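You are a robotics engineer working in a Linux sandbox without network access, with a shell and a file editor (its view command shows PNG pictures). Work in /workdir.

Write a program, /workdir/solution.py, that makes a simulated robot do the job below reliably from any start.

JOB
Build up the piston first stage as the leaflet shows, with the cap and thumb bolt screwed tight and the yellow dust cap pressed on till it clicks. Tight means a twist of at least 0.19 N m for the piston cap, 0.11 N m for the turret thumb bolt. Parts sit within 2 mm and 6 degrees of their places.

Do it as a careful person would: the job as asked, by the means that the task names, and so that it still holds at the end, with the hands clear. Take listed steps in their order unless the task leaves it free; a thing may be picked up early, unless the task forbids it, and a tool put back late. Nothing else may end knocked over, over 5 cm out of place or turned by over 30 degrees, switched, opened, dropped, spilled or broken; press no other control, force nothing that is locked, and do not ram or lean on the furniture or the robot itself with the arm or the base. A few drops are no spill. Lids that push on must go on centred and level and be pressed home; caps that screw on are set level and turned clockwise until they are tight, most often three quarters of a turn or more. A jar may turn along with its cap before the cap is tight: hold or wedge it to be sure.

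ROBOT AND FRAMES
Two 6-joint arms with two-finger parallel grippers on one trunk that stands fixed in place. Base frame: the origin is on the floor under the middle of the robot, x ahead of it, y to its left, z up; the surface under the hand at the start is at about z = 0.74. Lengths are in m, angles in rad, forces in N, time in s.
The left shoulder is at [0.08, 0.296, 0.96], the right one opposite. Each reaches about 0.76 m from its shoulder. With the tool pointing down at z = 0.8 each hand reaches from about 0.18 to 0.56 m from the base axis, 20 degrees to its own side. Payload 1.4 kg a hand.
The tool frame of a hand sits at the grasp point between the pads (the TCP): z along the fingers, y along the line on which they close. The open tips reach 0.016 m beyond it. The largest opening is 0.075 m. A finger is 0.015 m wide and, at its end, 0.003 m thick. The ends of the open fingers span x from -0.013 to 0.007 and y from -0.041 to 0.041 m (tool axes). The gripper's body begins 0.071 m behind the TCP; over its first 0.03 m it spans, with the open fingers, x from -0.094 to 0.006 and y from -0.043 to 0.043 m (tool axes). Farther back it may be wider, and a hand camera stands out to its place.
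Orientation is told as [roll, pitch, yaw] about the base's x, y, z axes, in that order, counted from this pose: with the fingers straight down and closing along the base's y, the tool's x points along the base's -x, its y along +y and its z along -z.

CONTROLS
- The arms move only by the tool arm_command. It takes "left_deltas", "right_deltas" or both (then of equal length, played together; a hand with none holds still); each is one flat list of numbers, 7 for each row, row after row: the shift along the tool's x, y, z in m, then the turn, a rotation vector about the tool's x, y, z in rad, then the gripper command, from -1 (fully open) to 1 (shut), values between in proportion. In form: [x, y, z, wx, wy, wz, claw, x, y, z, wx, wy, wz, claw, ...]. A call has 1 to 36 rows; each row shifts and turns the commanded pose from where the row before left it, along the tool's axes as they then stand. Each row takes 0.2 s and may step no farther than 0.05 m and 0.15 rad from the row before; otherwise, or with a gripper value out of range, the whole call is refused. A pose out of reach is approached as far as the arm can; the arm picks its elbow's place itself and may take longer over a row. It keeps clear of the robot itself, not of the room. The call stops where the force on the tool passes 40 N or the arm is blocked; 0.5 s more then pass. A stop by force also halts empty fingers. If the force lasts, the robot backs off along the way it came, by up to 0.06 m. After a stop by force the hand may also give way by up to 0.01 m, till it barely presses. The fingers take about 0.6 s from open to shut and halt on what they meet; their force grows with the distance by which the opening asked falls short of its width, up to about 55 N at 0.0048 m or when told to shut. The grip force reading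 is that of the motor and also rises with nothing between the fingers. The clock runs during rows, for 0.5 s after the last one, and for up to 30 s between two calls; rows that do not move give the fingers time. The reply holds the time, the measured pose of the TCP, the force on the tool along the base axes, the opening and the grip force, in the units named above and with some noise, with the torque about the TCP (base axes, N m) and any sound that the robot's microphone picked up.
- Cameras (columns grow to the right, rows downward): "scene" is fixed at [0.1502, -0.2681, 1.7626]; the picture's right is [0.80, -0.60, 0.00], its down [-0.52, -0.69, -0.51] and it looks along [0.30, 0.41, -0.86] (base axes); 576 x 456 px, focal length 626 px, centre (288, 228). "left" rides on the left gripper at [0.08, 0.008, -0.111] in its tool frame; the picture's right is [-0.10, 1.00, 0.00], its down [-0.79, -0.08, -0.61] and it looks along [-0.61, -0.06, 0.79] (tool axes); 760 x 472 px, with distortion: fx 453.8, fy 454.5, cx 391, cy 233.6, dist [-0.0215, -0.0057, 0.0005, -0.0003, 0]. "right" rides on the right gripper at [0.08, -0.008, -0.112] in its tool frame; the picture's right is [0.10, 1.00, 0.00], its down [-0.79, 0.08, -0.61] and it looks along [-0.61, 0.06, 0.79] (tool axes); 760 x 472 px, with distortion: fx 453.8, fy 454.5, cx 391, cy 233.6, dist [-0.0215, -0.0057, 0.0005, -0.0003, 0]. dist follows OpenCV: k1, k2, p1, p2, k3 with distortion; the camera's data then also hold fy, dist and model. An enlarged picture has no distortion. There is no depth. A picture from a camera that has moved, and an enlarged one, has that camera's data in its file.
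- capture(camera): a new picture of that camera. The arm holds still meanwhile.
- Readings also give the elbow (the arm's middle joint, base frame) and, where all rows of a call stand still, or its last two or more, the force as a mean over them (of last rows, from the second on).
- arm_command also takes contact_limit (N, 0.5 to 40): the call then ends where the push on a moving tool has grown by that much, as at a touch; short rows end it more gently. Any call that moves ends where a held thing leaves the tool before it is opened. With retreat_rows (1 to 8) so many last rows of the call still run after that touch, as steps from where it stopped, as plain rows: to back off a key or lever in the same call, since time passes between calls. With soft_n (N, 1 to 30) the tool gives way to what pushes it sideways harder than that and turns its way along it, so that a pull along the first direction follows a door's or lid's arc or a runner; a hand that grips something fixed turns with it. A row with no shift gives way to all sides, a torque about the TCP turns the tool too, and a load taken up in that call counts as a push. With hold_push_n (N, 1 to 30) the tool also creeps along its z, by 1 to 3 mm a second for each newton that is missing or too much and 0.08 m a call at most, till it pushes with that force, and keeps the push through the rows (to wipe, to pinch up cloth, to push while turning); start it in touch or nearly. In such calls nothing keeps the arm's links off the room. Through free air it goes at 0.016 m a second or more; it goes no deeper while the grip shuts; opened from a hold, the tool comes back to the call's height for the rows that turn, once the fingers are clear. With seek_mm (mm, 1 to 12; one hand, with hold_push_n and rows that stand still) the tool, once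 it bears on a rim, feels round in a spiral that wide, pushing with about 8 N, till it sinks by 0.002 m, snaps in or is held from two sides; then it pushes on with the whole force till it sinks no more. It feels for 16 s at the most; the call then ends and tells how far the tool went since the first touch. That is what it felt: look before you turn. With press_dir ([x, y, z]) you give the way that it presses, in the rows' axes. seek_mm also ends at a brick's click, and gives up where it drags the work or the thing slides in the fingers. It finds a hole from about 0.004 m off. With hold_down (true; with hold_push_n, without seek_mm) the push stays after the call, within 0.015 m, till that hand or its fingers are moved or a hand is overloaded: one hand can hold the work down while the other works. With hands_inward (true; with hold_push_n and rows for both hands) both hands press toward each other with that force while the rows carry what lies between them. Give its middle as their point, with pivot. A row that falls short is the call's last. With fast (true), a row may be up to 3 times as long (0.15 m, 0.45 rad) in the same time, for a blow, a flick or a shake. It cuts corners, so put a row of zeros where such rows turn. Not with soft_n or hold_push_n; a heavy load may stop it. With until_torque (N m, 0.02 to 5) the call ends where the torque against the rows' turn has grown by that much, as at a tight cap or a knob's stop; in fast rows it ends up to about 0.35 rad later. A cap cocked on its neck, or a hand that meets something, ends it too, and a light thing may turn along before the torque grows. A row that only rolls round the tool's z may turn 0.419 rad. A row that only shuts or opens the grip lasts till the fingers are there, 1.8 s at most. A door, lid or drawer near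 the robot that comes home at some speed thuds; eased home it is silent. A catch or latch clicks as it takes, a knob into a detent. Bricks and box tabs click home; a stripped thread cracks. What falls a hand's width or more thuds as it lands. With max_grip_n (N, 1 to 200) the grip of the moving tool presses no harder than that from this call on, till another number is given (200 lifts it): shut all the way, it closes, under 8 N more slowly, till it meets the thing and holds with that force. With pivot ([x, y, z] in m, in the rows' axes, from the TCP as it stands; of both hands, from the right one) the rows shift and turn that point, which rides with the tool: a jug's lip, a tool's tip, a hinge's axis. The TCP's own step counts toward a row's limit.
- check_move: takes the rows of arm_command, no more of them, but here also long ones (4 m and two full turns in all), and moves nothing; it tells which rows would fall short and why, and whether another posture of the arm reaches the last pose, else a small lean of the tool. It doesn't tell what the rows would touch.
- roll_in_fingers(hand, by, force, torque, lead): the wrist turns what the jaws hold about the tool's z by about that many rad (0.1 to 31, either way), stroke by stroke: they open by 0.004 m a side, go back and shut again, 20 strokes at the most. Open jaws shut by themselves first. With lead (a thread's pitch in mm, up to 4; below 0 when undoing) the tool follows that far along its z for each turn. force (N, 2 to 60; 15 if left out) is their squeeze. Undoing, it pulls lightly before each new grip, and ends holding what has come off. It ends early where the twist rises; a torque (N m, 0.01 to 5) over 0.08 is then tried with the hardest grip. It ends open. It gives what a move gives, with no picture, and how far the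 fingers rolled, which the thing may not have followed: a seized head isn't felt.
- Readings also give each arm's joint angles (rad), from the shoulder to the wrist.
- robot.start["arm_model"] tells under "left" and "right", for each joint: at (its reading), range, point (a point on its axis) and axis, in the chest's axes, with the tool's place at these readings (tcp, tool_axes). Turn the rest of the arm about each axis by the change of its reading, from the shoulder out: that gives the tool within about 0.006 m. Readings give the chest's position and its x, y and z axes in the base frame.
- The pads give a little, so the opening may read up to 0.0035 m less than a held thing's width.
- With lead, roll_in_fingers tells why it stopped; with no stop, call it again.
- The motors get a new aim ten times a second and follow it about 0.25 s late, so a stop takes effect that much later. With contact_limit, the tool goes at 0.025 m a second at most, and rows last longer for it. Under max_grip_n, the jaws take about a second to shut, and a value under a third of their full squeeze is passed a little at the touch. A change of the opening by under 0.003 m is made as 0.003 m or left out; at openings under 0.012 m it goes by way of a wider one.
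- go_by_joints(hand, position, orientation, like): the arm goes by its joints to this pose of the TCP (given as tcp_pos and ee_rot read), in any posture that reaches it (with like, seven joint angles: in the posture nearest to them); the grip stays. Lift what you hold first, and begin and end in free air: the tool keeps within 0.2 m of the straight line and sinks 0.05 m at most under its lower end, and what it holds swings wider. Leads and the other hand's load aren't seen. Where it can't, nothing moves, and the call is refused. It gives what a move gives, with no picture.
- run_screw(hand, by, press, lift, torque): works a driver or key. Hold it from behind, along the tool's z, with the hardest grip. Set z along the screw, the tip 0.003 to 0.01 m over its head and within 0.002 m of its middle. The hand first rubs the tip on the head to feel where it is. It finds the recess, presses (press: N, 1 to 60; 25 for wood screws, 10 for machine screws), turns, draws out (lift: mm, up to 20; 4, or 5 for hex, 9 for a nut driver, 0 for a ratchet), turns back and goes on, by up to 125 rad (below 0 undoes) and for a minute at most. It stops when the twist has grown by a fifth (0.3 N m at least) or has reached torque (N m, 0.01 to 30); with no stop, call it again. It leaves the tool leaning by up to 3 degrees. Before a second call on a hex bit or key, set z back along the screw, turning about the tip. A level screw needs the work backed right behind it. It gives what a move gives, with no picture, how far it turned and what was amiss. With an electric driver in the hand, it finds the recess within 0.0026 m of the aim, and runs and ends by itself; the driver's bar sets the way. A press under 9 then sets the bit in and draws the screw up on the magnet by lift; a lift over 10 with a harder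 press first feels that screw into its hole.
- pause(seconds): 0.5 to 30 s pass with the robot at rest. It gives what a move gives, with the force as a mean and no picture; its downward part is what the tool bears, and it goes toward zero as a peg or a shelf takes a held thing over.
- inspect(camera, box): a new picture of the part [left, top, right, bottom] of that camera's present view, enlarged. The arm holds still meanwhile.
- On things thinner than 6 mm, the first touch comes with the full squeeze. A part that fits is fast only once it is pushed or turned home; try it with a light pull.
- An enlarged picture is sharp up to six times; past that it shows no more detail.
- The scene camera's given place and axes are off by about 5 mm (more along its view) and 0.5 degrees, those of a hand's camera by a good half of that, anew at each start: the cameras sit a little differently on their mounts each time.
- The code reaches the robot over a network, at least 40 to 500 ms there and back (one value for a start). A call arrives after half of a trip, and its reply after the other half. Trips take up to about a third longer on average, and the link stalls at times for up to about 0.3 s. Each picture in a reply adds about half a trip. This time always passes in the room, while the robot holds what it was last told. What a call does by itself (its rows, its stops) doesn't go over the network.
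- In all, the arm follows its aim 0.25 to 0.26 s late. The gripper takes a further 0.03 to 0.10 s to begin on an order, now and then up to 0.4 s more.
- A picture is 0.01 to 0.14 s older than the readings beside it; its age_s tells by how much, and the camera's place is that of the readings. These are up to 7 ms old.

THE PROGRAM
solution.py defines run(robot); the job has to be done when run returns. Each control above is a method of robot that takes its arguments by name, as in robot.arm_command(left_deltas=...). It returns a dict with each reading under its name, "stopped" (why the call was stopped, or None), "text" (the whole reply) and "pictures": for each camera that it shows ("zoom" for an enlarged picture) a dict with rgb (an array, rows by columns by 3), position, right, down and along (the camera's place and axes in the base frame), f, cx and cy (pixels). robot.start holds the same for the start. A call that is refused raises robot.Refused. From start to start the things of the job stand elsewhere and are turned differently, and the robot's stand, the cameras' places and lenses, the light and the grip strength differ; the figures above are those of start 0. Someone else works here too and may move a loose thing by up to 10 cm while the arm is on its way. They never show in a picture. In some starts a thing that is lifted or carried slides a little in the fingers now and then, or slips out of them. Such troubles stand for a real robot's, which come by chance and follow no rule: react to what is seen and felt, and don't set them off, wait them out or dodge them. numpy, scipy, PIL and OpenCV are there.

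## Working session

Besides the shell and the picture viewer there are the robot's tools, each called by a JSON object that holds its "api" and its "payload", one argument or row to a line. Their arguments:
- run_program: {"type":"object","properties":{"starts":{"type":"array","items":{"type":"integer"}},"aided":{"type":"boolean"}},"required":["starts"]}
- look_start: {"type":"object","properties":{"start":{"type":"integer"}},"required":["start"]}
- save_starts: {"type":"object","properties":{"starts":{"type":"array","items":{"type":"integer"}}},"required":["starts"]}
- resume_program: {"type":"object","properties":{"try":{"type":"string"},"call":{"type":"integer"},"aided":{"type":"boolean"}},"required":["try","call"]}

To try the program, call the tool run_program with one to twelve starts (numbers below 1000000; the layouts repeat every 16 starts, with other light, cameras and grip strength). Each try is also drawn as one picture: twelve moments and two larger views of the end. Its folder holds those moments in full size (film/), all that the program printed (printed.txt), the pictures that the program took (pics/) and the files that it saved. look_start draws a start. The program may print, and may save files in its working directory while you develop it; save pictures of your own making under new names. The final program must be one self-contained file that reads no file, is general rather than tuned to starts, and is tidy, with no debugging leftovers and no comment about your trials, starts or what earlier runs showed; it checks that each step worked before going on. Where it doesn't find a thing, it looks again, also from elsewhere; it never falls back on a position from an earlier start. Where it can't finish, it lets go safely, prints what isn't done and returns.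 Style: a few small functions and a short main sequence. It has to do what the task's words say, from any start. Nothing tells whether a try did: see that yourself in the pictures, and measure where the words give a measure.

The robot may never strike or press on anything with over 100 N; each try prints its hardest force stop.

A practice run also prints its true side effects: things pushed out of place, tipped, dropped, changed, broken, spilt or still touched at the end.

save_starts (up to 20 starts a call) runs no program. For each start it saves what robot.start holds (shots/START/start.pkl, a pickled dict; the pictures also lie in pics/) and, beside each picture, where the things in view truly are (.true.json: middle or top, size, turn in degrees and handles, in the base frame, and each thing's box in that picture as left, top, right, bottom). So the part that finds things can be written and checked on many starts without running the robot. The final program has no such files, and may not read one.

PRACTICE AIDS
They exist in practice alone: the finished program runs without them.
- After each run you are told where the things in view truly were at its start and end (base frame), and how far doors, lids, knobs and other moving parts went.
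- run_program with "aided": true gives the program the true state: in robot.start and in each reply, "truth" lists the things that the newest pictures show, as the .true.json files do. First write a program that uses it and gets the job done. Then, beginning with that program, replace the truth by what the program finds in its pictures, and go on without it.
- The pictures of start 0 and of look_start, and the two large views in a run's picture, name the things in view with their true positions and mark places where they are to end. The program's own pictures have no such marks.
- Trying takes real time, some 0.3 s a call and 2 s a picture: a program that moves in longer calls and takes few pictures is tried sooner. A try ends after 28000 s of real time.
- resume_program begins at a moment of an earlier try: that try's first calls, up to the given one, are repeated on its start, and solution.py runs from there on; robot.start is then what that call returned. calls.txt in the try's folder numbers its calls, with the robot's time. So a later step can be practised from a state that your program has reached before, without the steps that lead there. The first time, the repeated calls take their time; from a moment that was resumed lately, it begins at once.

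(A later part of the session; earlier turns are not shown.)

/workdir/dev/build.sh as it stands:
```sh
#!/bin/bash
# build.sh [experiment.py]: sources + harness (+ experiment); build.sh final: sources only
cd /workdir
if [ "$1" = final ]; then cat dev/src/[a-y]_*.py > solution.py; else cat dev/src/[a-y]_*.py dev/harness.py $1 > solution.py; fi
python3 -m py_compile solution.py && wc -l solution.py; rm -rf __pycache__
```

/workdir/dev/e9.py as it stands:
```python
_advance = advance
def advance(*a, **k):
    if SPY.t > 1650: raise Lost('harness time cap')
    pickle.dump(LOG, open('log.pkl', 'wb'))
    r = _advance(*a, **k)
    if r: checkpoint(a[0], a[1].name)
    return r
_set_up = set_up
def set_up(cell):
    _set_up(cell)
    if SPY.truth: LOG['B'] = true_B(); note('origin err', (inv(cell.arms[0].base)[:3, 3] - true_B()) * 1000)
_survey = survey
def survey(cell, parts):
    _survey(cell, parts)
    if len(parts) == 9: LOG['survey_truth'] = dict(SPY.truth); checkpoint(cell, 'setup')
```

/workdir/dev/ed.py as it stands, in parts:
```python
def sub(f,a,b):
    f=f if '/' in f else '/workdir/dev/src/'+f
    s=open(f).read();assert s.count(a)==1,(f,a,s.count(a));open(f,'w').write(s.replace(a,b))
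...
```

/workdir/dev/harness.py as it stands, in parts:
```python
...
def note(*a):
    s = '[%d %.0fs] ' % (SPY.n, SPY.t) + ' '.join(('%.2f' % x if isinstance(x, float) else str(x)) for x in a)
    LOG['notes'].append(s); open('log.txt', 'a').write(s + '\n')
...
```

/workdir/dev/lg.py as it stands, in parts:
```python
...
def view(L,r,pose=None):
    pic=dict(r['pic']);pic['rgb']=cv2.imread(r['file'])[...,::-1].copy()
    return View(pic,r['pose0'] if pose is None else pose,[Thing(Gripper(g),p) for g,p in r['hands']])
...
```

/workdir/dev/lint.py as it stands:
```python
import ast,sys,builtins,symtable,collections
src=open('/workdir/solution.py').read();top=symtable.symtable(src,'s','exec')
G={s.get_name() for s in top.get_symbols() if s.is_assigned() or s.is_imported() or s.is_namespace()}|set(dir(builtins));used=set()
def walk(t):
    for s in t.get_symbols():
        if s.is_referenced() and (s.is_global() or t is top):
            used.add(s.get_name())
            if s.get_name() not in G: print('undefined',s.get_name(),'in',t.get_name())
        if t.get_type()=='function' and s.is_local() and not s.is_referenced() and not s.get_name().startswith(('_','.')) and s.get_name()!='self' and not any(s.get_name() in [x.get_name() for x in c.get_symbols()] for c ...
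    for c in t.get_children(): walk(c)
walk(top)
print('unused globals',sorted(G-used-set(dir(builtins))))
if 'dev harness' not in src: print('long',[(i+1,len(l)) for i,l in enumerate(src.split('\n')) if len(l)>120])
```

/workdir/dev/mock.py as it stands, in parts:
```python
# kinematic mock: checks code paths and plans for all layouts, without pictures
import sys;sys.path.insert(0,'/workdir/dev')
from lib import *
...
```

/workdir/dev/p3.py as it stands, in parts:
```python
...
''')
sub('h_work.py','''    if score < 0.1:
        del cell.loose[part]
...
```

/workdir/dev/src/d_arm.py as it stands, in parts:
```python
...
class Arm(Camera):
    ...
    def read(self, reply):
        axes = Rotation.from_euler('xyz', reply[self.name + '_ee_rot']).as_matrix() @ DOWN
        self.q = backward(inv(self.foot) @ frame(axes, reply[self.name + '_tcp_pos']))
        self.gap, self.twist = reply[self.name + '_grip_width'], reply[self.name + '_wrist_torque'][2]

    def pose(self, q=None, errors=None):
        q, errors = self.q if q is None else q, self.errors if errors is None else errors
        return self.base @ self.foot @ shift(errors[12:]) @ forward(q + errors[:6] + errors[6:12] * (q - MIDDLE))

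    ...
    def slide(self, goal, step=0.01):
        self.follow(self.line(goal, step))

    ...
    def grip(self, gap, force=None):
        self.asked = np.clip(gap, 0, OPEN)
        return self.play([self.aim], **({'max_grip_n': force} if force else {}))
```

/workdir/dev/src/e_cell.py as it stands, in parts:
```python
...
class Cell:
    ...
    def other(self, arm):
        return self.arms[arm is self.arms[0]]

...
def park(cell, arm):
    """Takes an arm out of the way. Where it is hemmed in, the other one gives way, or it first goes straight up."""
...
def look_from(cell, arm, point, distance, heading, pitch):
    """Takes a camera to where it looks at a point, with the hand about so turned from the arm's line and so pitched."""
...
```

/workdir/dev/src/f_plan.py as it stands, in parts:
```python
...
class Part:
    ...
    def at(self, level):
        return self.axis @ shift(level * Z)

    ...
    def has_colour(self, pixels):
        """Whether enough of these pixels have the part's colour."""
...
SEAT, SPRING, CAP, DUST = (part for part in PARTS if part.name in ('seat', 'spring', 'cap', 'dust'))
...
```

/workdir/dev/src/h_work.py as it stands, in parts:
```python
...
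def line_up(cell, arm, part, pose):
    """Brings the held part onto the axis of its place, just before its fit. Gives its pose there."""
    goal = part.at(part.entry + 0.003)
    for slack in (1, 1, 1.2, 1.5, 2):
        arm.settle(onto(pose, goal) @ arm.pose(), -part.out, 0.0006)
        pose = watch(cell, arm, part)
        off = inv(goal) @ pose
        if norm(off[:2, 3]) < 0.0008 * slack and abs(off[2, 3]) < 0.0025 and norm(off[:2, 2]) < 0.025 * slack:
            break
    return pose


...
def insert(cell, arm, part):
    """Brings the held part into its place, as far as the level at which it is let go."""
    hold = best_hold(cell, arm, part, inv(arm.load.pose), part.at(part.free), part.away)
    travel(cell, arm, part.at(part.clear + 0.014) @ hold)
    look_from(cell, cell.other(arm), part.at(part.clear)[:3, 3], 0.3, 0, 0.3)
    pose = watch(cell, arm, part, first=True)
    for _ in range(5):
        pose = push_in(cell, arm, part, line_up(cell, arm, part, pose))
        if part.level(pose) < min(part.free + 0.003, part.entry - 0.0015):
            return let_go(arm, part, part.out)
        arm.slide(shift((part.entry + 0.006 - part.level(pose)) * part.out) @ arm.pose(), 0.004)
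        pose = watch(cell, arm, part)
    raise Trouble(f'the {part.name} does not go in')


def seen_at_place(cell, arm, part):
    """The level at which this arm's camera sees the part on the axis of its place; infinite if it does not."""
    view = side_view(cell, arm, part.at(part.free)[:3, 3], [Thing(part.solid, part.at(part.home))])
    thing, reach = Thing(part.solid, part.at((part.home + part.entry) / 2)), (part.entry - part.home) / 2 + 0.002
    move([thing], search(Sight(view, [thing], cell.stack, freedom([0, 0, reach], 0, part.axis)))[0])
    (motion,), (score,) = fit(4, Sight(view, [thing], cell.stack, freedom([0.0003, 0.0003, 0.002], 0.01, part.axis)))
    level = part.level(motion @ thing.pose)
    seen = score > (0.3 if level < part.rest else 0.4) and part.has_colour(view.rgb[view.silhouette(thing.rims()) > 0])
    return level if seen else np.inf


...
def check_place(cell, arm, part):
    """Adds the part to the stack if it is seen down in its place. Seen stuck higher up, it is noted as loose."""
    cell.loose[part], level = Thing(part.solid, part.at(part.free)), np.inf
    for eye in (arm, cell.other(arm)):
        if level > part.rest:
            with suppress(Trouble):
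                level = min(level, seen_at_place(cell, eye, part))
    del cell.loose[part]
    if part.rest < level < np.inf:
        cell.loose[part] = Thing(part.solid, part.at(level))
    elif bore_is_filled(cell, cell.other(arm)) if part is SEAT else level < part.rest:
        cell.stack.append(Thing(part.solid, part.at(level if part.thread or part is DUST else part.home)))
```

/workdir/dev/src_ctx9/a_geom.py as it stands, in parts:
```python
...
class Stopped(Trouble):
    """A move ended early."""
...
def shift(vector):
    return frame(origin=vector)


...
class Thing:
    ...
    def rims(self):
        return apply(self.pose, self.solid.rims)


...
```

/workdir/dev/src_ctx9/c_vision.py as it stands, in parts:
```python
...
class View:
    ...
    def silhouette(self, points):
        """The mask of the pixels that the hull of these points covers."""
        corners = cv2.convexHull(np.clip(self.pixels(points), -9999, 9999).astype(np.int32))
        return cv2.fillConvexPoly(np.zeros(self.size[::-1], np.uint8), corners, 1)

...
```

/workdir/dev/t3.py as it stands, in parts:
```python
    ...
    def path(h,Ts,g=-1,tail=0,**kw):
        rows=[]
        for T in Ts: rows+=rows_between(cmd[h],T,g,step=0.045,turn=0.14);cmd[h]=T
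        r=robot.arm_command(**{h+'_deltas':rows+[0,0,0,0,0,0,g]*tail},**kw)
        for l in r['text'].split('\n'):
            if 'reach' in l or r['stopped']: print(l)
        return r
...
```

View /workdir/m.png

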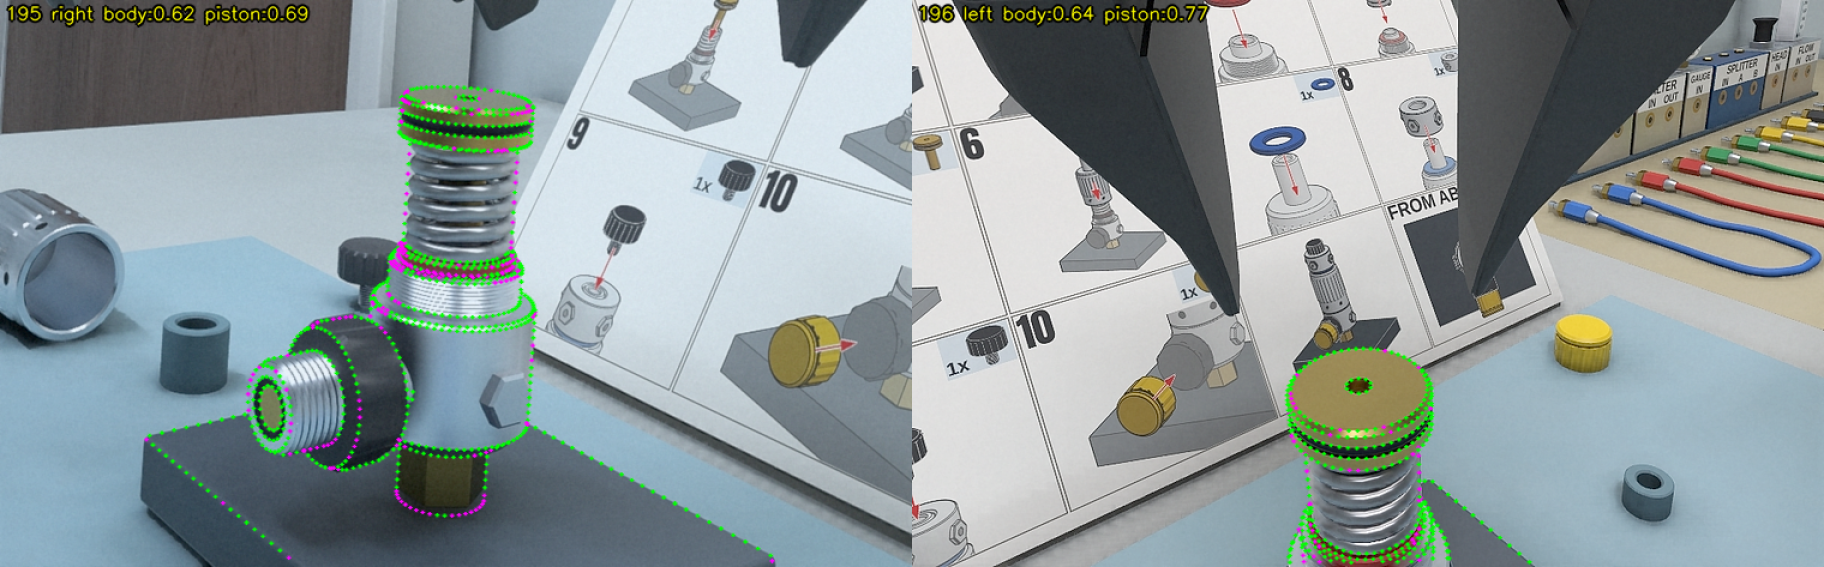

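```bash
cd /workdir; cat > /tmp/ed1.py <<'E'
import sys;sys.path.insert(0,'/workdir/dev')
from ed import *
sub('h_work.py','''    seen = score > (0.3 if level < part.rest else 0.4) and part.has_colour(view.rgb[view.silhouette(thing.rims()) > 0])
    return level if seen else np.inf
''','''    least = 0.4 if level > part.rest else 0.3 if part.hue is None else 0.22
    coloured = part.has_colour(view.rgb[view.silhouette(thing.rims()) > 0])
    return level if score > (least if coloured else 0.5) else np.inf
''')
sub('h_work.py','''    for eye in (arm, cell.other(arm)):
        if level > part.rest:
            with suppress(Trouble):
                level = min(level, seen_at_place(cell, eye, part))
''','''    for eye, heading in ((arm, 0), (cell.other(arm), 0), (arm, 0.7), (arm, -0.7))[:2 if part is SEAT else 4]:
        with suppress(Trouble):
            if heading:
                park(cell, cell.other(eye))
                look_from(cell, eye, part.at(part.free)[:3, 3], 0.27, heading, 0.6)
            level = min(level, seen_at_place(cell, eye, part))
        if level < part.rest:
            break
''')
sub('h_work.py','goal = part.at(part.entry + 0.003)','goal = part.at(part.entry + 0.0042)')
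sub('h_work.py','(part.entry + 0.006 - part.level(pose))','(part.entry + 0.008 - part.level(pose))')
E
python3 /tmp/ed1.py; cat > dev/e10.py <<'E'
exec(open('/workdir/dev/e9.py').read().replace('1650', '2300'))
START = int(os.getcwd().split('start')[-1])
DROPS = {80: dict(shim=5, bolt=5, piston=5), 81: dict(washer=5, spring=0, dust=5), 82: dict(shim=0, turret=5, bolt=10), 83: dict(washer=0, seat=5),
         84: dict(shim=10, spring=5, cap=0), 85: dict(washer=10, bolt=0, turret=0), 87: dict(shim=5, spring=10, dust=0), 89: dict(washer=5, cap=5, bolt=5),
         91: dict(shim=0, spring=0, turret=10), 93: dict(washer=0, piston=0, dust=10), 94: dict(shim=5, seat=0, bolt=0), 95: dict(washer=5, spring=5, cap=0)}.get(START, {})
_pick = pick
def pick(cell, part, transfer):
    _pick(cell, part, transfer)
    if part.name in DROPS:
        arm, h = transfer.arm, DROPS.pop(part.name)
        with suppress(NoWay):
            if h: arm.slide(shift(h * 0.01 * Z) @ arm.pose())
        arm.grip(part.gap); arm.grip(0, part.squeeze); note('FORCED DROP', part.name, h)
        raise Stopped('forced drop')
E
dev/build.sh dev/e10.py; python3 dev/lint.py 2>&1 | tail; python3 dev/mock.py 0 3 7 9 11 15 2>&1 | cut -c1-330
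```

```text
1739 solution.py
unused cell in lambda
unused r in lambda
unused cell in lambda
unused arm in lambda
unused t in lambda
unused r in lambda
unused cell in lambda
unused cell in lambda
unused part in lambda
unused globals ['checkpoint', 'restore', 'run', 'tell']
0 714s cap:l-90/1.7> sea:l-38/1.0 shi:l-23/0.5 spr:l-30/0.3 pis:l-30/0.2 cap:l-60/0.5 [l lean 38 stroke 105] was:l-30/0.5 tur:l-30/0.4 bol:l-38/0.4 [l lean 45 stroke 105] dus:r-52/2.1
3 743s cap:l52/3.1> sea:l-38/0.6 shi:l-30/0.5 spr:l-82/1.4 pis:l-30/0.3 cap:l-38/0.3 [l lean 38 stroke 90] was:l-38/0.6 tur:r-38/0.5 bol:l-38/0.4 [l lean 45 stroke 90] dus:r30/0.5
7 690s sea:l-30/0.4 shi:r-15/0.4 spr:l-30/0.2 pis:l-30/0.2 cap:l-68/0.5 [r lean 8 stroke 165] was:r-15/0.3 tur:r-23/0.4 bol:r-15/0.2 [r lean 23 stroke 120] dus:r-52/2.8> dus:r75/0.6
9 697s sea:l-23/0.4 shi:l-23/0.5 spr:l-30/0.3 pis:l-30/0.2 cap:l60/0.6 [l lean 38 stroke 105] was:l-30/0.5 tur:r-45/0.6 bol:l-38/0.4 [l lean 45 stroke 105] dus:r-52/2.1
11 723s cap:l90/1.7> sea:l-38/0.5 shi:l-38/0.6 spr:l-38/0.6 pis:l-38/0.3 cap:l-60/0.5 [r lean 38 stroke 90] was:r-30/0.6 tur:r-38/0.5 bol:r-38/0.4 [r lean 45 stroke 90] dus:r30/0.5
15 679s sea:r-23/0.4 shi:l-30/0.5 spr:r-23/0.2 pis:l-30/0.2 cap:l52/0.6 [r lean 30 stroke 120] was:r-23/0.4 tur:r-23/0.4 bol:r-30/0.3 [r lean 45 stroke 120] dus:r30/0.6
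```

```bash
cd /workdir; dev/build.sh final; python3 dev/lint.py; (sed 's/1650/2300/' dev/e9.py; tail -n +2 dev/e10.py) > dev/e10c.py; dev/build.sh dev/e10c.py; cp -r dev/src dev/src_ctx10
```

```text
1570 solution.py
unused eye in outline
unused eye in outline
unused step in outline
unused side in finger
unused x in finger
unused smooth in __init__
unused motion in outline
unused q in lag
unused centre in lag
unused motion in line
unused angle in line
unused end in settle
unused column in __init__
unused but in things
unused pose in table
unused away in table
unused share in recognise
unused motions in recognise
unused start in arc
unused grasps in pinch_pose
unused crowding in pinch_pose
unused globals ['run']
long []
1753 solution.py
```

{"api": "run_program", "payload": {
  "starts": [80,81,82,83,84,85,87,89,91,93,94,95],
  "aided": true
}}

```text
start 80: the program ran to its end; ended at 478 s after 230 calls; force stops 0; side effects: none; picture: runs/022_start80/film.png
truly, at the start (base frame, m): valve seat middle [0.357, 0.113, 0.748], turned 148.0 degrees; spring shim middle [0.435, 0.26, 0.761], turned -90.0 degrees; main spring middle [0.624, 0.32, 0.765], turned 59.0 degrees; piston middle [0.446, 0.173, 0.773], turned 70.0 degrees; swivel washer middle [0.43, -0.055, 0.761], turned -90.0 degrees; port turret middle [0.39, 0.049, 0.762], turned -77.0 degrees; piston cap middle [0.45, 0.341, 0.772], turned 9.0 degrees; turret thumb bolt middle [0.633, 0.242, 0.763], turned -47.0 degrees; inlet dust cap middle [0.61, -0.133, 0.761], turned 71.0 degrees; first stage body middle [0.53, 0.07, 0.794], turned -90.0 degrees; first stage job board middle [0.505, 0.07, 0.755], turned -90.0 degrees; red hose middle [0.652, -0.473, 0.744]; blue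 hose middle [0.652, -0.355, 0.744]
truly, at the end (base frame, m): valve seat middle [0.53, 0.07, 0.817], turned 117.0 degrees; spring shim middle [0.44, 0.258, 0.762], turned -96.0 degrees; main spring middle [0.624, 0.32, 0.765], turned 59.0 degrees; piston middle [0.446, 0.173, 0.773], turned 70.0 degrees; swivel washer middle [0.43, -0.055, 0.761], turned -90.0 degrees; port turret middle [0.39, 0.049, 0.762], turned -77.0 degrees; piston cap middle [0.514, 0.293, 0.772], turned 1.0 degrees; turret thumb bolt middle [0.633, 0.242, 0.763], turned -47.0 degrees; inlet dust cap middle [0.61, -0.133, 0.761], turned 71.0 degrees
trying again: forced drop
the shim is nowhere to be seen
not done: shim, spring, piston, cap, washer, turret, bolt, dust

start 81: the program ran to its end; ended at 1450 s after 640 calls; force stops 0; side effects: none; picture: runs/022_start81/film.png
truly, at the start (base frame, m): valve seat middle [0.373, 0.092, 0.759], turned -151.0 degrees; spring shim middle [0.285, 0.11, 0.761], turned -90.0 degrees; main spring middle [0.305, 0.046, 0.765], turned -167.0 degrees; piston middle [0.223, -0.199, 0.773], turned -169.0 degrees; swivel washer middle [0.28, -0.205, 0.761], turned -90.0 degrees; port turret middle [0.471, -0.305, 0.762], turned 177.0 degrees; piston cap middle [0.217, 0.06, 0.772], turned 124.0 degrees; turret thumb bolt middle [0.45, -0.353, 0.763], turned 100.0 degrees; inlet dust cap middle [0.255, -0.095, 0.761], turned -47.0 degrees; first stage body middle [0.38, -0.08, 0.794], turned -90.0 degrees; first stage job board middle [0.355, -0.08, 0.755], turned -90.0 degrees; first stage leaflet middle [0.632, -0.097, 0.873], turned -94.0 degrees
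truly, at the end (base frame, m): valve seat middle [0.38, -0.08, 0.817], turned -154.0 degrees; spring shim middle [0.38, -0.08, 0.83], turned -111.0 degrees; main spring middle [0.38, -0.08, 0.846], turned 161.0 degrees; piston middle [0.38, -0.08, 0.847], turned -20.0 degrees; swivel washer middle [0.29, -0.202, 0.762], turned -87.0 degrees; port turret middle [0.471, -0.305, 0.762], turned 177.0 degrees; piston cap middle [0.38, -0.08, 0.86], turned -82.0 degrees; turret thumb bolt middle [0.45, -0.353, 0.763], turned 100.0 degrees; inlet dust cap middle [0.255, -0.095, 0.761], turned -47.0 degrees; blue hose middle [0.503, -0.505, 0.744]; red hose middle [0.502, -0.623, 0.744]; first stage body middle [0.38, -0.08, 0.794], turned -90.0 degrees; first stage job board middle [0.355, -0.08, 0.755], turned -90.0 degrees
trying again: stopped in row 5 (left hand): the held thing left the tool; the commanded pose is now the measured one
trying again: forced drop
trying again: stopped in row 4 (right hand): the held thing left the tool; the commanded pose is now the measured one
trying again: the right hand is held up
trying again: forced drop
trying again: the washer is not where it was
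the washer is nowhere to be seen
not done: washer, turret, bolt, dust

start 82: the program ran to its end; ended at 473 s after 252 calls; force stops 0; side effects: none; picture: runs/022_start82/film.png
truly, at the start (base frame, m): valve seat middle [0.539, 0.128, 0.759], turned 127.0 degrees; spring shim middle [0.335, 0.16, 0.761], turned -90.0 degrees; main spring middle [0.31, -0.056, 0.765], turned -171.0 degrees; piston middle [0.356, 0.339, 0.762], turned 124.0 degrees; swivel washer middle [0.33, -0.155, 0.761], turned -90.0 degrees; port turret middle [0.368, -0.274, 0.762], turned 174.0 degrees; piston cap middle [0.4, 0.198, 0.772], turned 25.0 degrees; turret thumb bolt middle [0.426, -0.211, 0.763], turned -106.0 degrees; inlet dust cap middle [0.482, -0.15, 0.761], turned -59.0 degrees; first stage body middle [0.43, -0.03, 0.794], turned -90.0 degrees; first stage job board middle [0.405, -0.03, 0.755], turned -90.0 degrees; first stage leaflet middle [0.673, 0.021, 0.873], turned -89.0 degrees
truly, at the end (base frame, m): valve seat middle [0.43, -0.03, 0.817], turned 157.0 degrees; spring shim middle [0.337, 0.155, 0.762], turned -104.0 degrees; main spring middle [0.31, -0.056, 0.765], turned -171.0 degrees; piston middle [0.356, 0.339, 0.762], turned 124.0 degrees; swivel washer middle [0.33, -0.155, 0.761], turned -90.0 degrees; port turret middle [0.368, -0.274, 0.762], turned 174.0 degrees; piston cap middle [0.395, 0.209, 0.772], turned 117.0 degrees; turret thumb bolt middle [0.426, -0.211, 0.763], turned -106.0 degrees; inlet dust cap middle [0.482, -0.15, 0.761], turned -59.0 degrees; blue hose middle [0.552, -0.455, 0.744]; red hose middle [0.552, -0.573, 0.744]
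trying again: forced drop
trying again: the shim is not where it was
the shim is nowhere to be seen
not done: shim, spring, piston, cap, washer, turret, bolt, dust

start 83: the program ran to its end; ended at 1383 s after 718 calls; force stops 0; side effects: none; picture: runs/022_start83/film.png
truly, at the start (base frame, m): valve seat middle [0.642, 0.141, 0.759], turned -149.0 degrees; spring shim middle [0.435, 0.21, 0.761], turned -90.0 degrees; main spring middle [0.336, 0.091, 0.753], turned -84.0 degrees; piston middle [0.417, 0.089, 0.773], turned -7.0 degrees; swivel washer middle [0.43, -0.105, 0.761], turned -90.0 degrees; port turret middle [0.417, -0.24, 0.762], turned -36.0 degrees; piston cap middle [0.622, 0.048, 0.772], turned 178.0 degrees; turret thumb bolt middle [0.505, 0.208, 0.763], turned 110.0 degrees; inlet dust cap middle [0.418, -0.059, 0.761], turned -82.0 degrees; first stage body middle [0.53, 0.02, 0.794], turned -90.0 degrees; first stage job board middle [0.505, 0.02, 0.755], turned -90.0 degrees
truly, at the end (base frame, m): valve seat middle [0.53, 0.02, 0.817], turned -166.0 degrees; spring shim middle [0.53, 0.02, 0.83], turned -165.0 degrees; main spring middle [0.53, 0.02, 0.846], turned -135.0 degrees; piston middle [0.53, 0.02, 0.847], turned 39.0 degrees; swivel washer middle [0.43, -0.11, 0.763], turned -89.0 degrees; port turret middle [0.417, -0.24, 0.762], turned -36.0 degrees; piston cap middle [0.53, 0.02, 0.86], turned 114.0 degrees; turret thumb bolt middle [0.505, 0.208, 0.763], turned 110.0 degrees; inlet dust cap middle [0.418, -0.059, 0.761], turned -82.0 degrees
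trying again: forced drop
trying again: the cap is not where it was
trying again: the left hand is held up
trying again: forced drop
trying again: the washer is not where it was
trying again: the washer is not where it was
the washer is nowhere to be seen
not done: washer, turret, bolt, dust

start 84: the program ran to its end; ended at 508 s after 292 calls; force stops 0; side effects: none; picture: runs/022_start84/film.png
truly, at the start (base frame, m): valve seat middle [0.312, 0.2, 0.759], turned -54.0 degrees; spring shim middle [0.335, 0.16, 0.761], turned -90.0 degrees; main spring middle [0.36, 0.116, 0.765], turned -84.0 degrees; piston middle [0.498, 0.211, 0.773], turned -179.0 degrees; swivel washer middle [0.33, -0.155, 0.761], turned -90.0 degrees; port turret middle [0.255, -0.063, 0.758], turned -105.0 degrees; piston cap middle [0.296, 0.02, 0.772], turned 78.0 degrees; turret thumb bolt middle [0.534, 0.157, 0.763], turned -74.0 degrees; inlet dust cap middle [0.269, -0.238, 0.761], turned -158.0 degrees; first stage body middle [0.43, -0.03, 0.794], turned -90.0 degrees; first stage job board middle [0.405, -0.03, 0.755], turned -90.0 degrees; first stage leaflet middle [0.692, -0.107, 0.873], turned -96.0 degrees; blue hose middle [0.552, -0.455, 0.744]
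truly, at the end (base frame, m): valve seat middle [0.43, -0.03, 0.817], turned -10.0 degrees; spring shim middle [0.341, 0.156, 0.762], turned -97.0 degrees; main spring middle [0.36, 0.116, 0.765], turned -84.0 degrees; piston middle [0.498, 0.211, 0.773], turned -179.0 degrees; swivel washer middle [0.33, -0.155, 0.761], turned -90.0 degrees; port turret middle [0.255, -0.063, 0.758], turned -105.0 degrees; piston cap middle [0.312, -0.011, 0.772], turned -135.0 degrees; turret thumb bolt middle [0.534, 0.157, 0.763], turned -74.0 degrees; inlet dust cap middle [0.269, -0.238, 0.761], turned -158.0 degrees; blue hose middle [0.552, -0.455, 0.744]; red hose middle [0.552, -0.573, 0.744]
trying again: forced drop
trying again: forced drop
the shim is nowhere to be seen
not done: shim, spring, piston, cap, washer, turret, bolt, dust

start 85: the program ran to its end; ended at 1308 s after 767 calls; force stops 0; side effects: none; picture: runs/022_start85/film.png
truly, at the start (base frame, m): valve seat middle [0.406, 0.307, 0.759], turned -8.0 degrees; spring shim middle [0.335, 0.26, 0.761], turned -90.0 degrees; main spring middle [0.344, 0.159, 0.765], turned 100.0 degrees; piston middle [0.268, 0.326, 0.773], turned 89.0 degrees; swivel washer middle [0.33, -0.055, 0.761], turned -90.0 degrees; port turret middle [0.305, 0.026, 0.762], turned 32.0 degrees; piston cap middle [0.265, 0.165, 0.772], turned 79.0 degrees; turret thumb bolt middle [0.294, -0.194, 0.763], turned 54.0 degrees; inlet dust cap middle [0.485, -0.118, 0.761], turned -43.0 degrees; first stage body middle [0.43, 0.07, 0.794], turned -90.0 degrees; first stage job board middle [0.405, 0.07, 0.755], turned -90.0 degrees; first stage leaflet middle [0.688, 0.145, 0.873], turned -91.0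 degrees
truly, at the end (base frame, m): valve seat middle [0.43, 0.07, 0.817], turned -24.0 degrees; spring shim middle [0.43, 0.07, 0.83], turned 0.0 degrees; main spring middle [0.431, 0.07, 0.846], turned 126.0 degrees; piston middle [0.43, 0.069, 0.847], turned 13.0 degrees; swivel washer middle [0.43, 0.069, 0.877], turned -154.0 degrees; port turret middle [0.43, 0.07, 0.89], turned -131.0 degrees; piston cap middle [0.43, 0.07, 0.86], turned -160.0 degrees; turret thumb bolt middle [0.43, 0.07, 0.902], turned 7.0 degrees; inlet dust cap middle [0.381, 0.07, 0.802], turned 90.0 degrees; blue hose middle [0.552, -0.355, 0.744]; red hose middle [0.552, -0.473, 0.744]; green hose middle [0.552, -0.591, 0.744]
trying again: stopped in row 5 (left hand): the held thing left the tool; the commanded pose is now the measured one
trying again: forced drop
trying again: forced drop
trying again: forced drop
trying again: stopped in row 31 (right hand): the held thing left the tool; the commanded pose is now the measured one
trying again: the dust lies at another angle
all parts are mounted

start 87: the program ran to its end; ended at 1215 s after 712 calls; force stops 0; side effects: none; picture: runs/022_start87/film.png
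truly, at the start (base frame, m): valve seat middle [0.487, 0.225, 0.748], turned 144.0 degrees; spring shim middle [0.335, 0.11, 0.761], turned -90.0 degrees; main spring middle [0.524, 0.07, 0.765], turned 10.0 degrees; piston middle [0.53, 0.183, 0.773], turned -156.0 degrees; swivel washer middle [0.33, -0.205, 0.761], turned -90.0 degrees; port turret middle [0.343, -0.117, 0.762], turned 23.0 degrees; piston cap middle [0.329, -0.002, 0.772], turned 28.0 degrees; turret thumb bolt middle [0.379, -0.303, 0.763], turned -117.0 degrees; inlet dust cap middle [0.527, -0.004, 0.761], turned -144.0 degrees; first stage body middle [0.43, -0.08, 0.794], turned -90.0 degrees; first stage job board middle [0.405, -0.08, 0.755], turned -90.0 degrees
truly, at the end (base frame, m): valve seat middle [0.43, -0.08, 0.817], turned 173.0 degrees; spring shim middle [0.43, -0.08, 0.83], turned 120.0 degrees; main spring middle [0.431, -0.08, 0.846], turned -25.0 degrees; piston middle [0.43, -0.08, 0.847], turned 156.0 degrees; port turret middle [0.431, -0.08, 0.89], turned 97.0 degrees; piston cap middle [0.43, -0.08, 0.86], turned 120.0 degrees; inlet dust cap middle [0.382, -0.08, 0.802], turned -90.0 degrees; blue hose middle [0.552, -0.505, 0.744]; first stage body middle [0.43, -0.08, 0.794], turned -90.0 degrees
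trying again: forced drop
trying again: forced drop
trying again: the bolt is not where it was
trying again: forced drop
all parts are mounted

start 89: the program ran to its end; ended at 1205 s after 720 calls; force stops 0; side effects: none; picture: runs/022_start89/film.png
truly, at the start (base frame, m): valve seat middle [0.391, 0.099, 0.759], turned -59.0 degrees; spring shim middle [0.435, 0.26, 0.761], turned -90.0 degrees; main spring middle [0.529, 0.238, 0.765], turned -168.0 degrees; piston middle [0.414, 0.359, 0.762], turned -110.0 degrees; swivel washer middle [0.43, -0.055, 0.761], turned -90.0 degrees; port turret middle [0.623, -0.199, 0.762], turned -136.0 degrees; piston cap middle [0.542, 0.302, 0.772], turned -130.0 degrees; turret thumb bolt middle [0.486, -0.088, 0.763], turned -99.0 degrees; inlet dust cap middle [0.599, -0.083, 0.761], turned -104.0 degrees; red hose middle [0.652, -0.473, 0.744]
truly, at the end (base frame, m): spring shim middle [0.531, 0.069, 0.83], turned -45.0 degrees; port turret middle [0.53, 0.069, 0.89], turned -120.0 degrees; piston cap middle [0.53, 0.07, 0.86], turned -100.0 degrees; turret thumb bolt middle [0.53, 0.07, 0.902], turned -8.0 degrees; inlet dust cap middle [0.481, 0.07, 0.802], turned -90.0 degrees
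trying again: forced drop
trying again: forced drop
trying again: forced drop
all parts are mounted

start 91: the program ran to its end; ended at 1250 s after 801 calls; force stops 0; side effects: none; picture: runs/022_start91/film.png
truly, at the start (base frame, m): valve seat middle [0.576, 0.244, 0.759], turned -149.0 degrees; spring shim middle [0.435, 0.16, 0.761], turned -90.0 degrees; main spring middle [0.511, 0.127, 0.765], turned 152.0 degrees; piston middle [0.575, 0.138, 0.773], turned 16.0 degrees; swivel washer middle [0.43, -0.155, 0.761], turned -90.0 degrees; port turret middle [0.575, -0.151, 0.762], turned -77.0 degrees; piston cap middle [0.376, 0.213, 0.772], turned 156.0 degrees; turret thumb bolt middle [0.394, 0.024, 0.763], turned 42.0 degrees; inlet dust cap middle [0.384, -0.289, 0.761], turned -108.0 degrees; first stage job board middle [0.505, -0.03, 0.755], turned -90.0 degrees; first stage body middle [0.53, -0.03, 0.794], turned -90.0 degrees
truly, at the end (base frame, m): spring shim middle [0.53, -0.03, 0.83], turned -81.0 degrees; main spring middle [0.531, -0.03, 0.846], turned -168.0 degrees; piston middle [0.53, -0.03, 0.847], turned -15.0 degrees; port turret middle [0.531, -0.03, 0.89], turned -66.0 degrees; piston cap middle [0.531, -0.03, 0.86], turned 140.0 degrees; turret thumb bolt middle [0.531, -0.03, 0.902], turned 62.0 degrees; inlet dust cap middle [0.482, -0.03, 0.802], turned -90.0 degrees
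trying again: forced drop
trying again: forced drop
trying again: forced drop
all parts are mounted

start 93: the program ran to its end; ended at 1021 s after 581 calls; force stops 0; side effects: none; picture: runs/022_start93/film.png
truly, at the start (base frame, m): valve seat middle [0.539, 0.236, 0.759], turned -119.0 degrees; spring shim middle [0.335, 0.21, 0.761], turned -90.0 degrees; main spring middle [0.422, 0.219, 0.765], turned 178.0 degrees; piston middle [0.284, 0.02, 0.773], turned 158.0 degrees; swivel washer middle [0.33, -0.105, 0.761], turned -90.0 degrees; port turret middle [0.309, -0.268, 0.759], turned 176.0 degrees; piston cap middle [0.285, 0.278, 0.772], turned -50.0 degrees; turret thumb bolt middle [0.293, -0.052, 0.763], turned -73.0 degrees; inlet dust cap middle [0.486, -0.215, 0.761], turned 175.0 degrees; first stage body middle [0.43, 0.02, 0.794], turned -90.0 degrees; first stage job board middle [0.405, 0.02, 0.755], turned -90.0 degrees; first stage leaflet middle [0.705, 0.057, 0.873], turned -90.0 degrees
truly, at the end (base frame, m): valve seat middle [0.43, 0.02, 0.817], turned -150.0 degrees; spring shim middle [0.43, 0.02, 0.83], turned -105.0 degrees; main spring middle [0.43, 0.02, 0.846], turned 165.0 degrees; piston middle [0.43, 0.02, 0.847], turned 139.0 degrees; swivel washer middle [0.333, -0.109, 0.763], turned -95.0 degrees; port turret middle [0.309, -0.269, 0.759], turned 176.0 degrees; piston cap middle [0.43, 0.02, 0.86], turned 175.0 degrees; turret thumb bolt middle [0.293, -0.052, 0.763], turned -73.0 degrees; inlet dust cap middle [0.486, -0.215, 0.761], turned 175.0 degrees; blue hose middle [0.552, -0.405, 0.744]; red hose middle [0.552, -0.523, 0.744]
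trying again: forced drop
trying again: forced drop
trying again: the washer is not where it was
trying again: the washer is not where it was
the washer is nowhere to be seen
not done: washer, turret, bolt, dust

start 94: the program ran to its end; ended at 735 s after 360 calls; force stops 0; side effects: none; picture: runs/022_start94/film.png
truly, at the start (base frame, m): valve seat middle [0.232, 0.023, 0.759], turned -43.0 degrees; spring shim middle [0.285, 0.11, 0.761], turned -90.0 degrees; main spring middle [0.341, 0.05, 0.765], turned -142.0 degrees; piston middle [0.444, -0.275, 0.773], turned 17.0 degrees; swivel washer middle [0.28, -0.205, 0.761], turned -90.0 degrees; port turret middle [0.24, -0.049, 0.762], turned 162.0 degrees; piston cap middle [0.458, 0.034, 0.772], turned -143.0 degrees; turret thumb bolt middle [0.474, 0.101, 0.763], turned 157.0 degrees; inlet dust cap middle [0.203, -0.195, 0.756], turned -79.0 degrees; first stage body middle [0.38, -0.08, 0.794], turned -90.0 degrees; first stage job board middle [0.355, -0.08, 0.755], turned -90.0 degrees; first stage leaflet middle [0.629, -0.077, 0.873], turned -88.0 degrees; blue hose middle [0.502, -0.505, 0.744]; blue hose plug middle [0.607, -0.473, 0.747], turned -90.0 degrees
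truly, at the end (base frame, m): valve seat middle [0.38, -0.08, 0.817], turned -173.0 degrees; main spring middle [0.341, 0.05, 0.765], turned -142.0 degrees; piston middle [0.444, -0.275, 0.773], turned 17.0 degrees; swivel washer middle [0.28, -0.205, 0.761], turned -90.0 degrees; port turret middle [0.24, -0.049, 0.762], turned 162.0 degrees; piston cap middle [0.461, 0.03, 0.772], turned -54.0 degrees; turret thumb bolt middle [0.474, 0.101, 0.763], turned 157.0 degrees; inlet dust cap middle [0.203, -0.195, 0.756], turned -79.0 degrees; blue hose middle [0.502, -0.505, 0.744]; red hose middle [0.502, -0.623, 0.744]; first stage body middle [0.38, -0.08, 0.794], turned -90.0 degrees; first stage job board middle [0.355, -0.08, 0.755], turned -90.0 degrees
trying again: the seat is not where it was
trying again: forced drop
trying again: forced drop
trying again: the shim lies at another angle
trying again: the shim is not where it was
the shim is nowhere to be seen
not done: shim, spring, piston, cap, washer, turret, bolt, dust

start 95: the program ran to its end; ended at 976 s after 584 calls; force stops 0; side effects: none; picture: runs/022_start95/film.png
truly, at the start (base frame, m): valve seat middle [0.428, 0.091, 0.759], turned -111.0 degrees; spring shim middle [0.385, 0.16, 0.761], turned -90.0 degrees; main spring middle [0.326, 0.021, 0.765], turned -15.0 degrees; piston middle [0.415, 0.226, 0.773], turned 13.0 degrees; swivel washer middle [0.38, -0.155, 0.761], turned -90.0 degrees; port turret middle [0.344, -0.22, 0.762], turned -101.0 degrees; piston cap middle [0.538, 0.11, 0.772], turned 121.0 degrees; turret thumb bolt middle [0.336, 0.079, 0.763], turned -105.0 degrees; inlet dust cap middle [0.548, -0.246, 0.761], turned -65.0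 degrees; first stage body middle [0.48, -0.03, 0.794], turned -90.0 degrees; first stage job board middle [0.455, -0.03, 0.755], turned -90.0 degrees
truly, at the end (base frame, m): valve seat middle [0.48, -0.03, 0.817], turned -140.0 degrees; spring shim middle [0.481, -0.03, 0.83], turned -120.0 degrees; main spring middle [0.481, -0.03, 0.846], turned 51.0 degrees; piston middle [0.48, -0.03, 0.847], turned -78.0 degrees; swivel washer middle [0.388, -0.153, 0.763], turned -87.0 degrees; port turret middle [0.344, -0.22, 0.762], turned -101.0 degrees; piston cap middle [0.48, -0.03, 0.86], turned 177.0 degrees; turret thumb bolt middle [0.336, 0.079, 0.763], turned -105.0 degrees; inlet dust cap middle [0.548, -0.246, 0.761], turned -65.0 degrees; blue hose middle [0.602, -0.455, 0.744]
trying again: forced drop
trying again: forced drop
trying again: forced drop
trying again: the washer is not where it was
trying again: the washer is not where it was
the washer is nowhere to be seen
not done: washer, turret, bolt, dust
```

```bash
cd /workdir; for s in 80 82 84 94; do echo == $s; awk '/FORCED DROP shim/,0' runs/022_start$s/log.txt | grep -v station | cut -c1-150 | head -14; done
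```

```text
== 80
[123 240s] FORCED DROP shim 5
[123 240s] PRINT trying again: forced drop
[125 243s] put_away left
[165 335s] survey missing ['shim']
[169 341s] seen_at_place shim left inf sc 0.10 true [-90.  188.    9.5]
[170 341s] seen_at_place shim right inf sc 0.00 true [-90.  188.    9.5]
[174 353s] seen_at_place shim left inf sc 0.10 true [-90.  188.    9.5]
[176 357s] seen_at_place shim left inf sc 0.12 true [-90.  188.    9.5]
[179 361s]   recognise spring -0.06 [ -8. 211.  14.] [ 1.   -0.08  0.  ] err [-102.   -38.9    0.2]
[179 361s]   recognise cap 0.38 [-17. 224.  20.] [-0.01  1.    0.01] err [-1.1  0.9 -0.9]
[179 361s]   recognise turret -0.16 [-15. 210.  21.] [-0.94  0.34 -0.01] err [125.  230.6   9.9]
[179 361s]   recognise bolt -0.43 [ -8. 215.   6.] [ 0.75 -0.18  0.63] err [-110.8   43.    -5.7]
[180 361s]   recognise spring -0.51 [-140.   -7.   16.] [0. 0. 1.] err [-234.3 -257.5    1.9]
[180 361s]   recognise turret 0.48 [-143.  -19.   10.] [-0. -0.  1.] err [-2.9  1.8 -1.5]
== 82
[97 159s] FORCED DROP shim 0
[97 159s] PRINT trying again: forced drop
[99 162s] put_away left
[110 178s]   recognise shim 0.18 [-100.  188.   14.] [-0.28 -0.31  0.91] err [-6.9  3.   2.9]
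[133 223s]   recognise shim 0.23 [-95. 183.  14.] [ 0.16 -0.48  0.86] err [-1.7 -1.6  3.2]
[141 248s] survey missing []
[141 248s] plan shim left lean -30 w 29 cost 0.57 None
[146 259s]   recognise shim 0.16 [-94. 184.  12.] [ 0.23 -0.55  0.8 ] err [-1.  -0.7  0.6]
[146 259s] PRINT trying again: the shim is not where it was
[157 275s]   recognise shim 0.14 [-97. 188.  10.] [ 0.14 -0.41  0.9 ] err [-4.2  2.9 -1.4]
[180 321s]   recognise shim 0.24 [-95. 182.  16.] [ 0.19 -0.48  0.85] err [-2.  -2.6  4.9]
[188 346s] survey missing ['shim']
[192 351s] seen_at_place shim left inf sc 0.13 true [-93.  185.    9.5]
[193 351s] seen_at_place shim right inf sc 0.13 true [-93.  185.    9.5]
== 84
[171 302s] FORCED DROP shim 10
[171 302s] PRINT trying again: forced drop
[173 304s] put_away left
[176 306s]   recognise shim 0.06 [-96. 195.  13.] [-0.05  0.43  0.9 ] err [-7.   9.1  1.6]
[181 312s]   recognise shim 0.01 [-98. 177.  -3.] [ 0. -0.  1.] err [ -9.   -8.5 -13.9]
[186 319s]   recognise shim 0.09 [-96. 191.   7.] [-0.27 -0.33  0.9 ] err [-6.6  5.1 -4.3]
[191 327s]   recognise shim 0.08 [-96. 193.  13.] [-0.26  0.33  0.91] err [-6.8  7.1  1.5]
[210 362s]   recognise shim 0.04 [-93. 186.  14.] [ 0.38 -0.23  0.9 ] err [-3.6  0.2  2.5]
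[218 385s] survey missing ['shim']
[222 390s] seen_at_place shim left inf sc 0.18 true [-89.  186.    9.5]
[223 390s] seen_at_place shim right inf sc 0.13 true [-89.  186.    9.5]
[227 400s] seen_at_place shim left inf sc 0.08 true [-89.  186.    9.5]
[229 403s] seen_at_place shim left inf sc 0.09 true [-89.  186.    9.5]
[232 406s]   recognise cap 0.50 [-120.   21.   22.] [-0.7   0.72  0.01] err [-2.2  2.3  0.8]
== 94
[177 344s] FORCED DROP shim 5
[177 344s] PRINT trying again: forced drop
[179 346s] put_away right
[184 355s]   recognise shim 0.26 [-96. 198.  13.] [0.22 0.37 0.9 ] err [-3.7  3.6  2.2]
[189 362s]   recognise shim 0.28 [-96. 196.  11.] [0.05 0.45 0.89] err [-3.6  1.9  0.4]
[194 370s]   recognise shim 0.10 [-98. 194.  18.] [0.23 0.33 0.92] err [-6.3 -0.1  6.7]
[199 380s]   recognise shim 0.10 [-95. 191.   6.] [0.03 0.43 0.9 ] err [-2.6 -2.7 -4.9]
[208 396s]   recognise shim 0.06 [-99. 194.  13.] [0.27 0.36 0.89] err [-6.8 -0.3  1.9]
[226 444s] survey missing []
[226 444s] plan shim left lean 30 w 29 cost 0.38 None
[231 457s]   recognise shim 0.30 [-94. 194.  10.] [-0.3   0.29  0.91] err [-2.4  0.4 -1. ]
[231 457s] PRINT trying again: the shim lies at another angle
[231 457s] plan shim right lean -30 w 29 cost 0.48 None
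[236 472s]   recognise shim 0.15 [-99. 195.   7.] [ 0.41 -0.07  0.91] err [-6.6  0.6 -4.5]
```

```bash
cd /workdir; for s in 81 83 93 95; do echo == $s; awk '/FORCED DROP washer/,0' runs/022_start$s/log.txt | grep -v station | cut -c1-150 | head -14; done
```

```text
== 81
[463 1018s] FORCED DROP washer 5
[463 1018s] PRINT trying again: forced drop
[465 1021s] put_away right
[470 1028s]   recognise washer 0.07 [ -93. -126.   11.] [0.42 0.11 0.9 ] err [-2.8 -4.4  0.2]
[475 1037s]   recognise washer 0.00 [ -96. -123.   -0.] [-0.  0.  1.] err [ -6.1  -1.2 -11. ]
[478 1044s]   recognise washer 0.04 [-104. -111.   18.] [0.44 0.07 0.89] err [-13.6  10.6   6.8]
[481 1052s]   recognise washer 0.14 [ -94. -122.   18.] [0.44 0.08 0.89] err [-4.1 -0.5  7. ]
[486 1064s]   recognise washer 0.06 [  57. -424.   -5.] [0.45 0.01 0.89] err [ 146.8 -302.4  -16. ]
[495 1082s]   recognise washer 0.08 [ -95. -124.   17.] [0.42 0.15 0.9 ] err [-5.2 -1.7  5.9]
[496 1082s]   recognise washer 0.08 [  60. -400.   -4.] [ 0.35 -0.21  0.91] err [ 150.3 -277.8  -15.4]
[501 1096s]   recognise washer 0.18 [ -92. -114.   17.] [0.47 0.16 0.87] err [-2.5  8.5  6.3]
[502 1096s]   recognise washer 0.17 [ -92. -113.   18.] [0.48 0.15 0.86] err [-2.   9.5  7.1]
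[507 1114s]   recognise washer 0.26 [ -92. -120.    7.] [0.43 0.11 0.9 ] err [-1.6  1.7 -3.8]
[512 1129s]   recognise washer 0.05 [ -93. -123.   15.] [0.45 0.08 0.89] err [-3.4 -1.   4.3]
== 83
[500 922s] FORCED DROP washer 0
[500 922s] PRINT trying again: forced drop
[502 925s] put_away left
[507 934s]   recognise washer 0.33 [-103. -132.   15.] [-0.05 -0.45  0.89] err [-3.3 -2.4  3.5]
[512 941s]   recognise washer 0.29 [-102. -138.   19.] [ 0.01 -0.49  0.87] err [-1.6 -7.6  7.1]
[513 941s]   recognise washer 0.26 [-101. -136.   18.] [-0.01 -0.51  0.86] err [-1.5 -6.3  5.8]
[518 953s]   recognise washer 0.29 [-101. -129.    9.] [-0.03 -0.5   0.86] err [-0.9  1.  -3.4]
[523 962s]   recognise washer 0.31 [-103. -134.   18.] [-0.1  -0.46  0.88] err [-3.4 -4.4  5.6]
[528 971s]   recognise washer 0.11 [  64. -400.   -7.] [ 0.38 -0.23  0.9 ] err [ 164.5 -269.9  -19.2]
[533 978s]   recognise washer 0.20 [-102. -129.   12.] [-0.01 -0.49  0.87] err [-2.4  0.9 -0.2]
[542 1001s]   recognise washer 0.35 [-103. -127.    9.] [ 0.02 -0.47  0.88] err [-3.   3.4 -3.1]
[550 1026s] survey missing []
[550 1026s] plan washer left lean -60 w 34 cost 0.84 None
[555 1039s]   recognise washer 0.11 [ -96. -139.    9.] [-0.04 -0.52  0.86] err [ 4.2 -9.1 -3. ]
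== 93
[374 627s] FORCED DROP washer 0
[374 627s] PRINT trying again: forced drop
[376 630s] put_away left
[381 638s]   recognise washer 0.31 [-102. -128.    8.] [ 0.21 -0.44  0.87] err [-4.7  0.6 -4. ]
[386 644s]   recognise washer 0.33 [-103. -134.   12.] [ 0.23 -0.44  0.87] err [-5.8 -5.5  0.2]
[391 653s]   recognise washer 0.20 [-103. -132.    9.] [ 0.24 -0.38  0.89] err [-5.9 -3.5 -2.7]
[392 653s]   recognise washer 0.08 [  56. -402.   -3.] [ 0.39 -0.22  0.89] err [ 152.6 -272.9  -15.4]
[397 661s]   recognise washer 0.02 [  69. -404.   -3.] [ 0.04 -0.41  0.91] err [ 166.4 -274.7  -14.6]
[406 674s]   recognise washer 0.11 [-101. -130.    6.] [ 0.21 -0.39  0.89] err [-3.8 -1.5 -5.8]
[415 696s]   recognise washer 0.37 [ -99. -130.   14.] [0.42 0.03 0.91] err [-1.5 -0.9  1.5]
[415 696s] survey missing []
[415 696s] plan washer right lean -23 w 34 cost 0.25 None
[418 703s]   recognise washer 0.17 [-104. -130.   14.] [ 0.15 -0.4   0.9 ] err [-7.1 -0.9  2.1]
[418 703s] PRINT trying again: the washer is not where it was
== 95
[368 586s] FORCED DROP washer 5
[368 586s] PRINT trying again: forced drop
[370 589s] put_away right
[375 596s]   recognise washer 0.06 [ -99. -132.    9.] [0. 0. 1.] err [-6.7 -9.1 -2.9]
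[380 602s]   recognise washer 0.03 [ -95. -117.    8.] [0.44 0.06 0.89] err [-2.7  6.  -3.6]
[383 607s]   recognise washer 0.02 [ -99. -125.   -1.] [0. 0. 1.] err [ -7.   -2.4 -12.9]
[386 612s]   recognise washer 0.12 [ -96. -124.   15.] [0.45 0.09 0.89] err [-4.5 -1.   3.2]
[395 626s]   recognise washer 0.21 [  64. -403.   -7.] [ 0.4  -0.18  0.9 ] err [ 155.9 -279.7  -18.7]
[404 639s]   recognise washer 0.14 [ -93. -128.    7.] [0.47 0.12 0.88] err [-1.1 -5.  -4.9]
[405 639s]   recognise washer 0.14 [ -93. -129.    6.] [0.46 0.11 0.88] err [-1.4 -6.3 -6.1]
[410 653s]   recognise washer 0.23 [ -95. -119.    8.] [0.46 0.12 0.88] err [-3.2  4.3 -4.3]
[418 676s] survey missing []
[418 676s] plan washer right lean -30 w 34 cost 0.74 None
[421 681s]   recognise washer 0.11 [ -92. -121.    9.] [0.52 0.16 0.84] err [ 0.5  1.6 -2.9]
```

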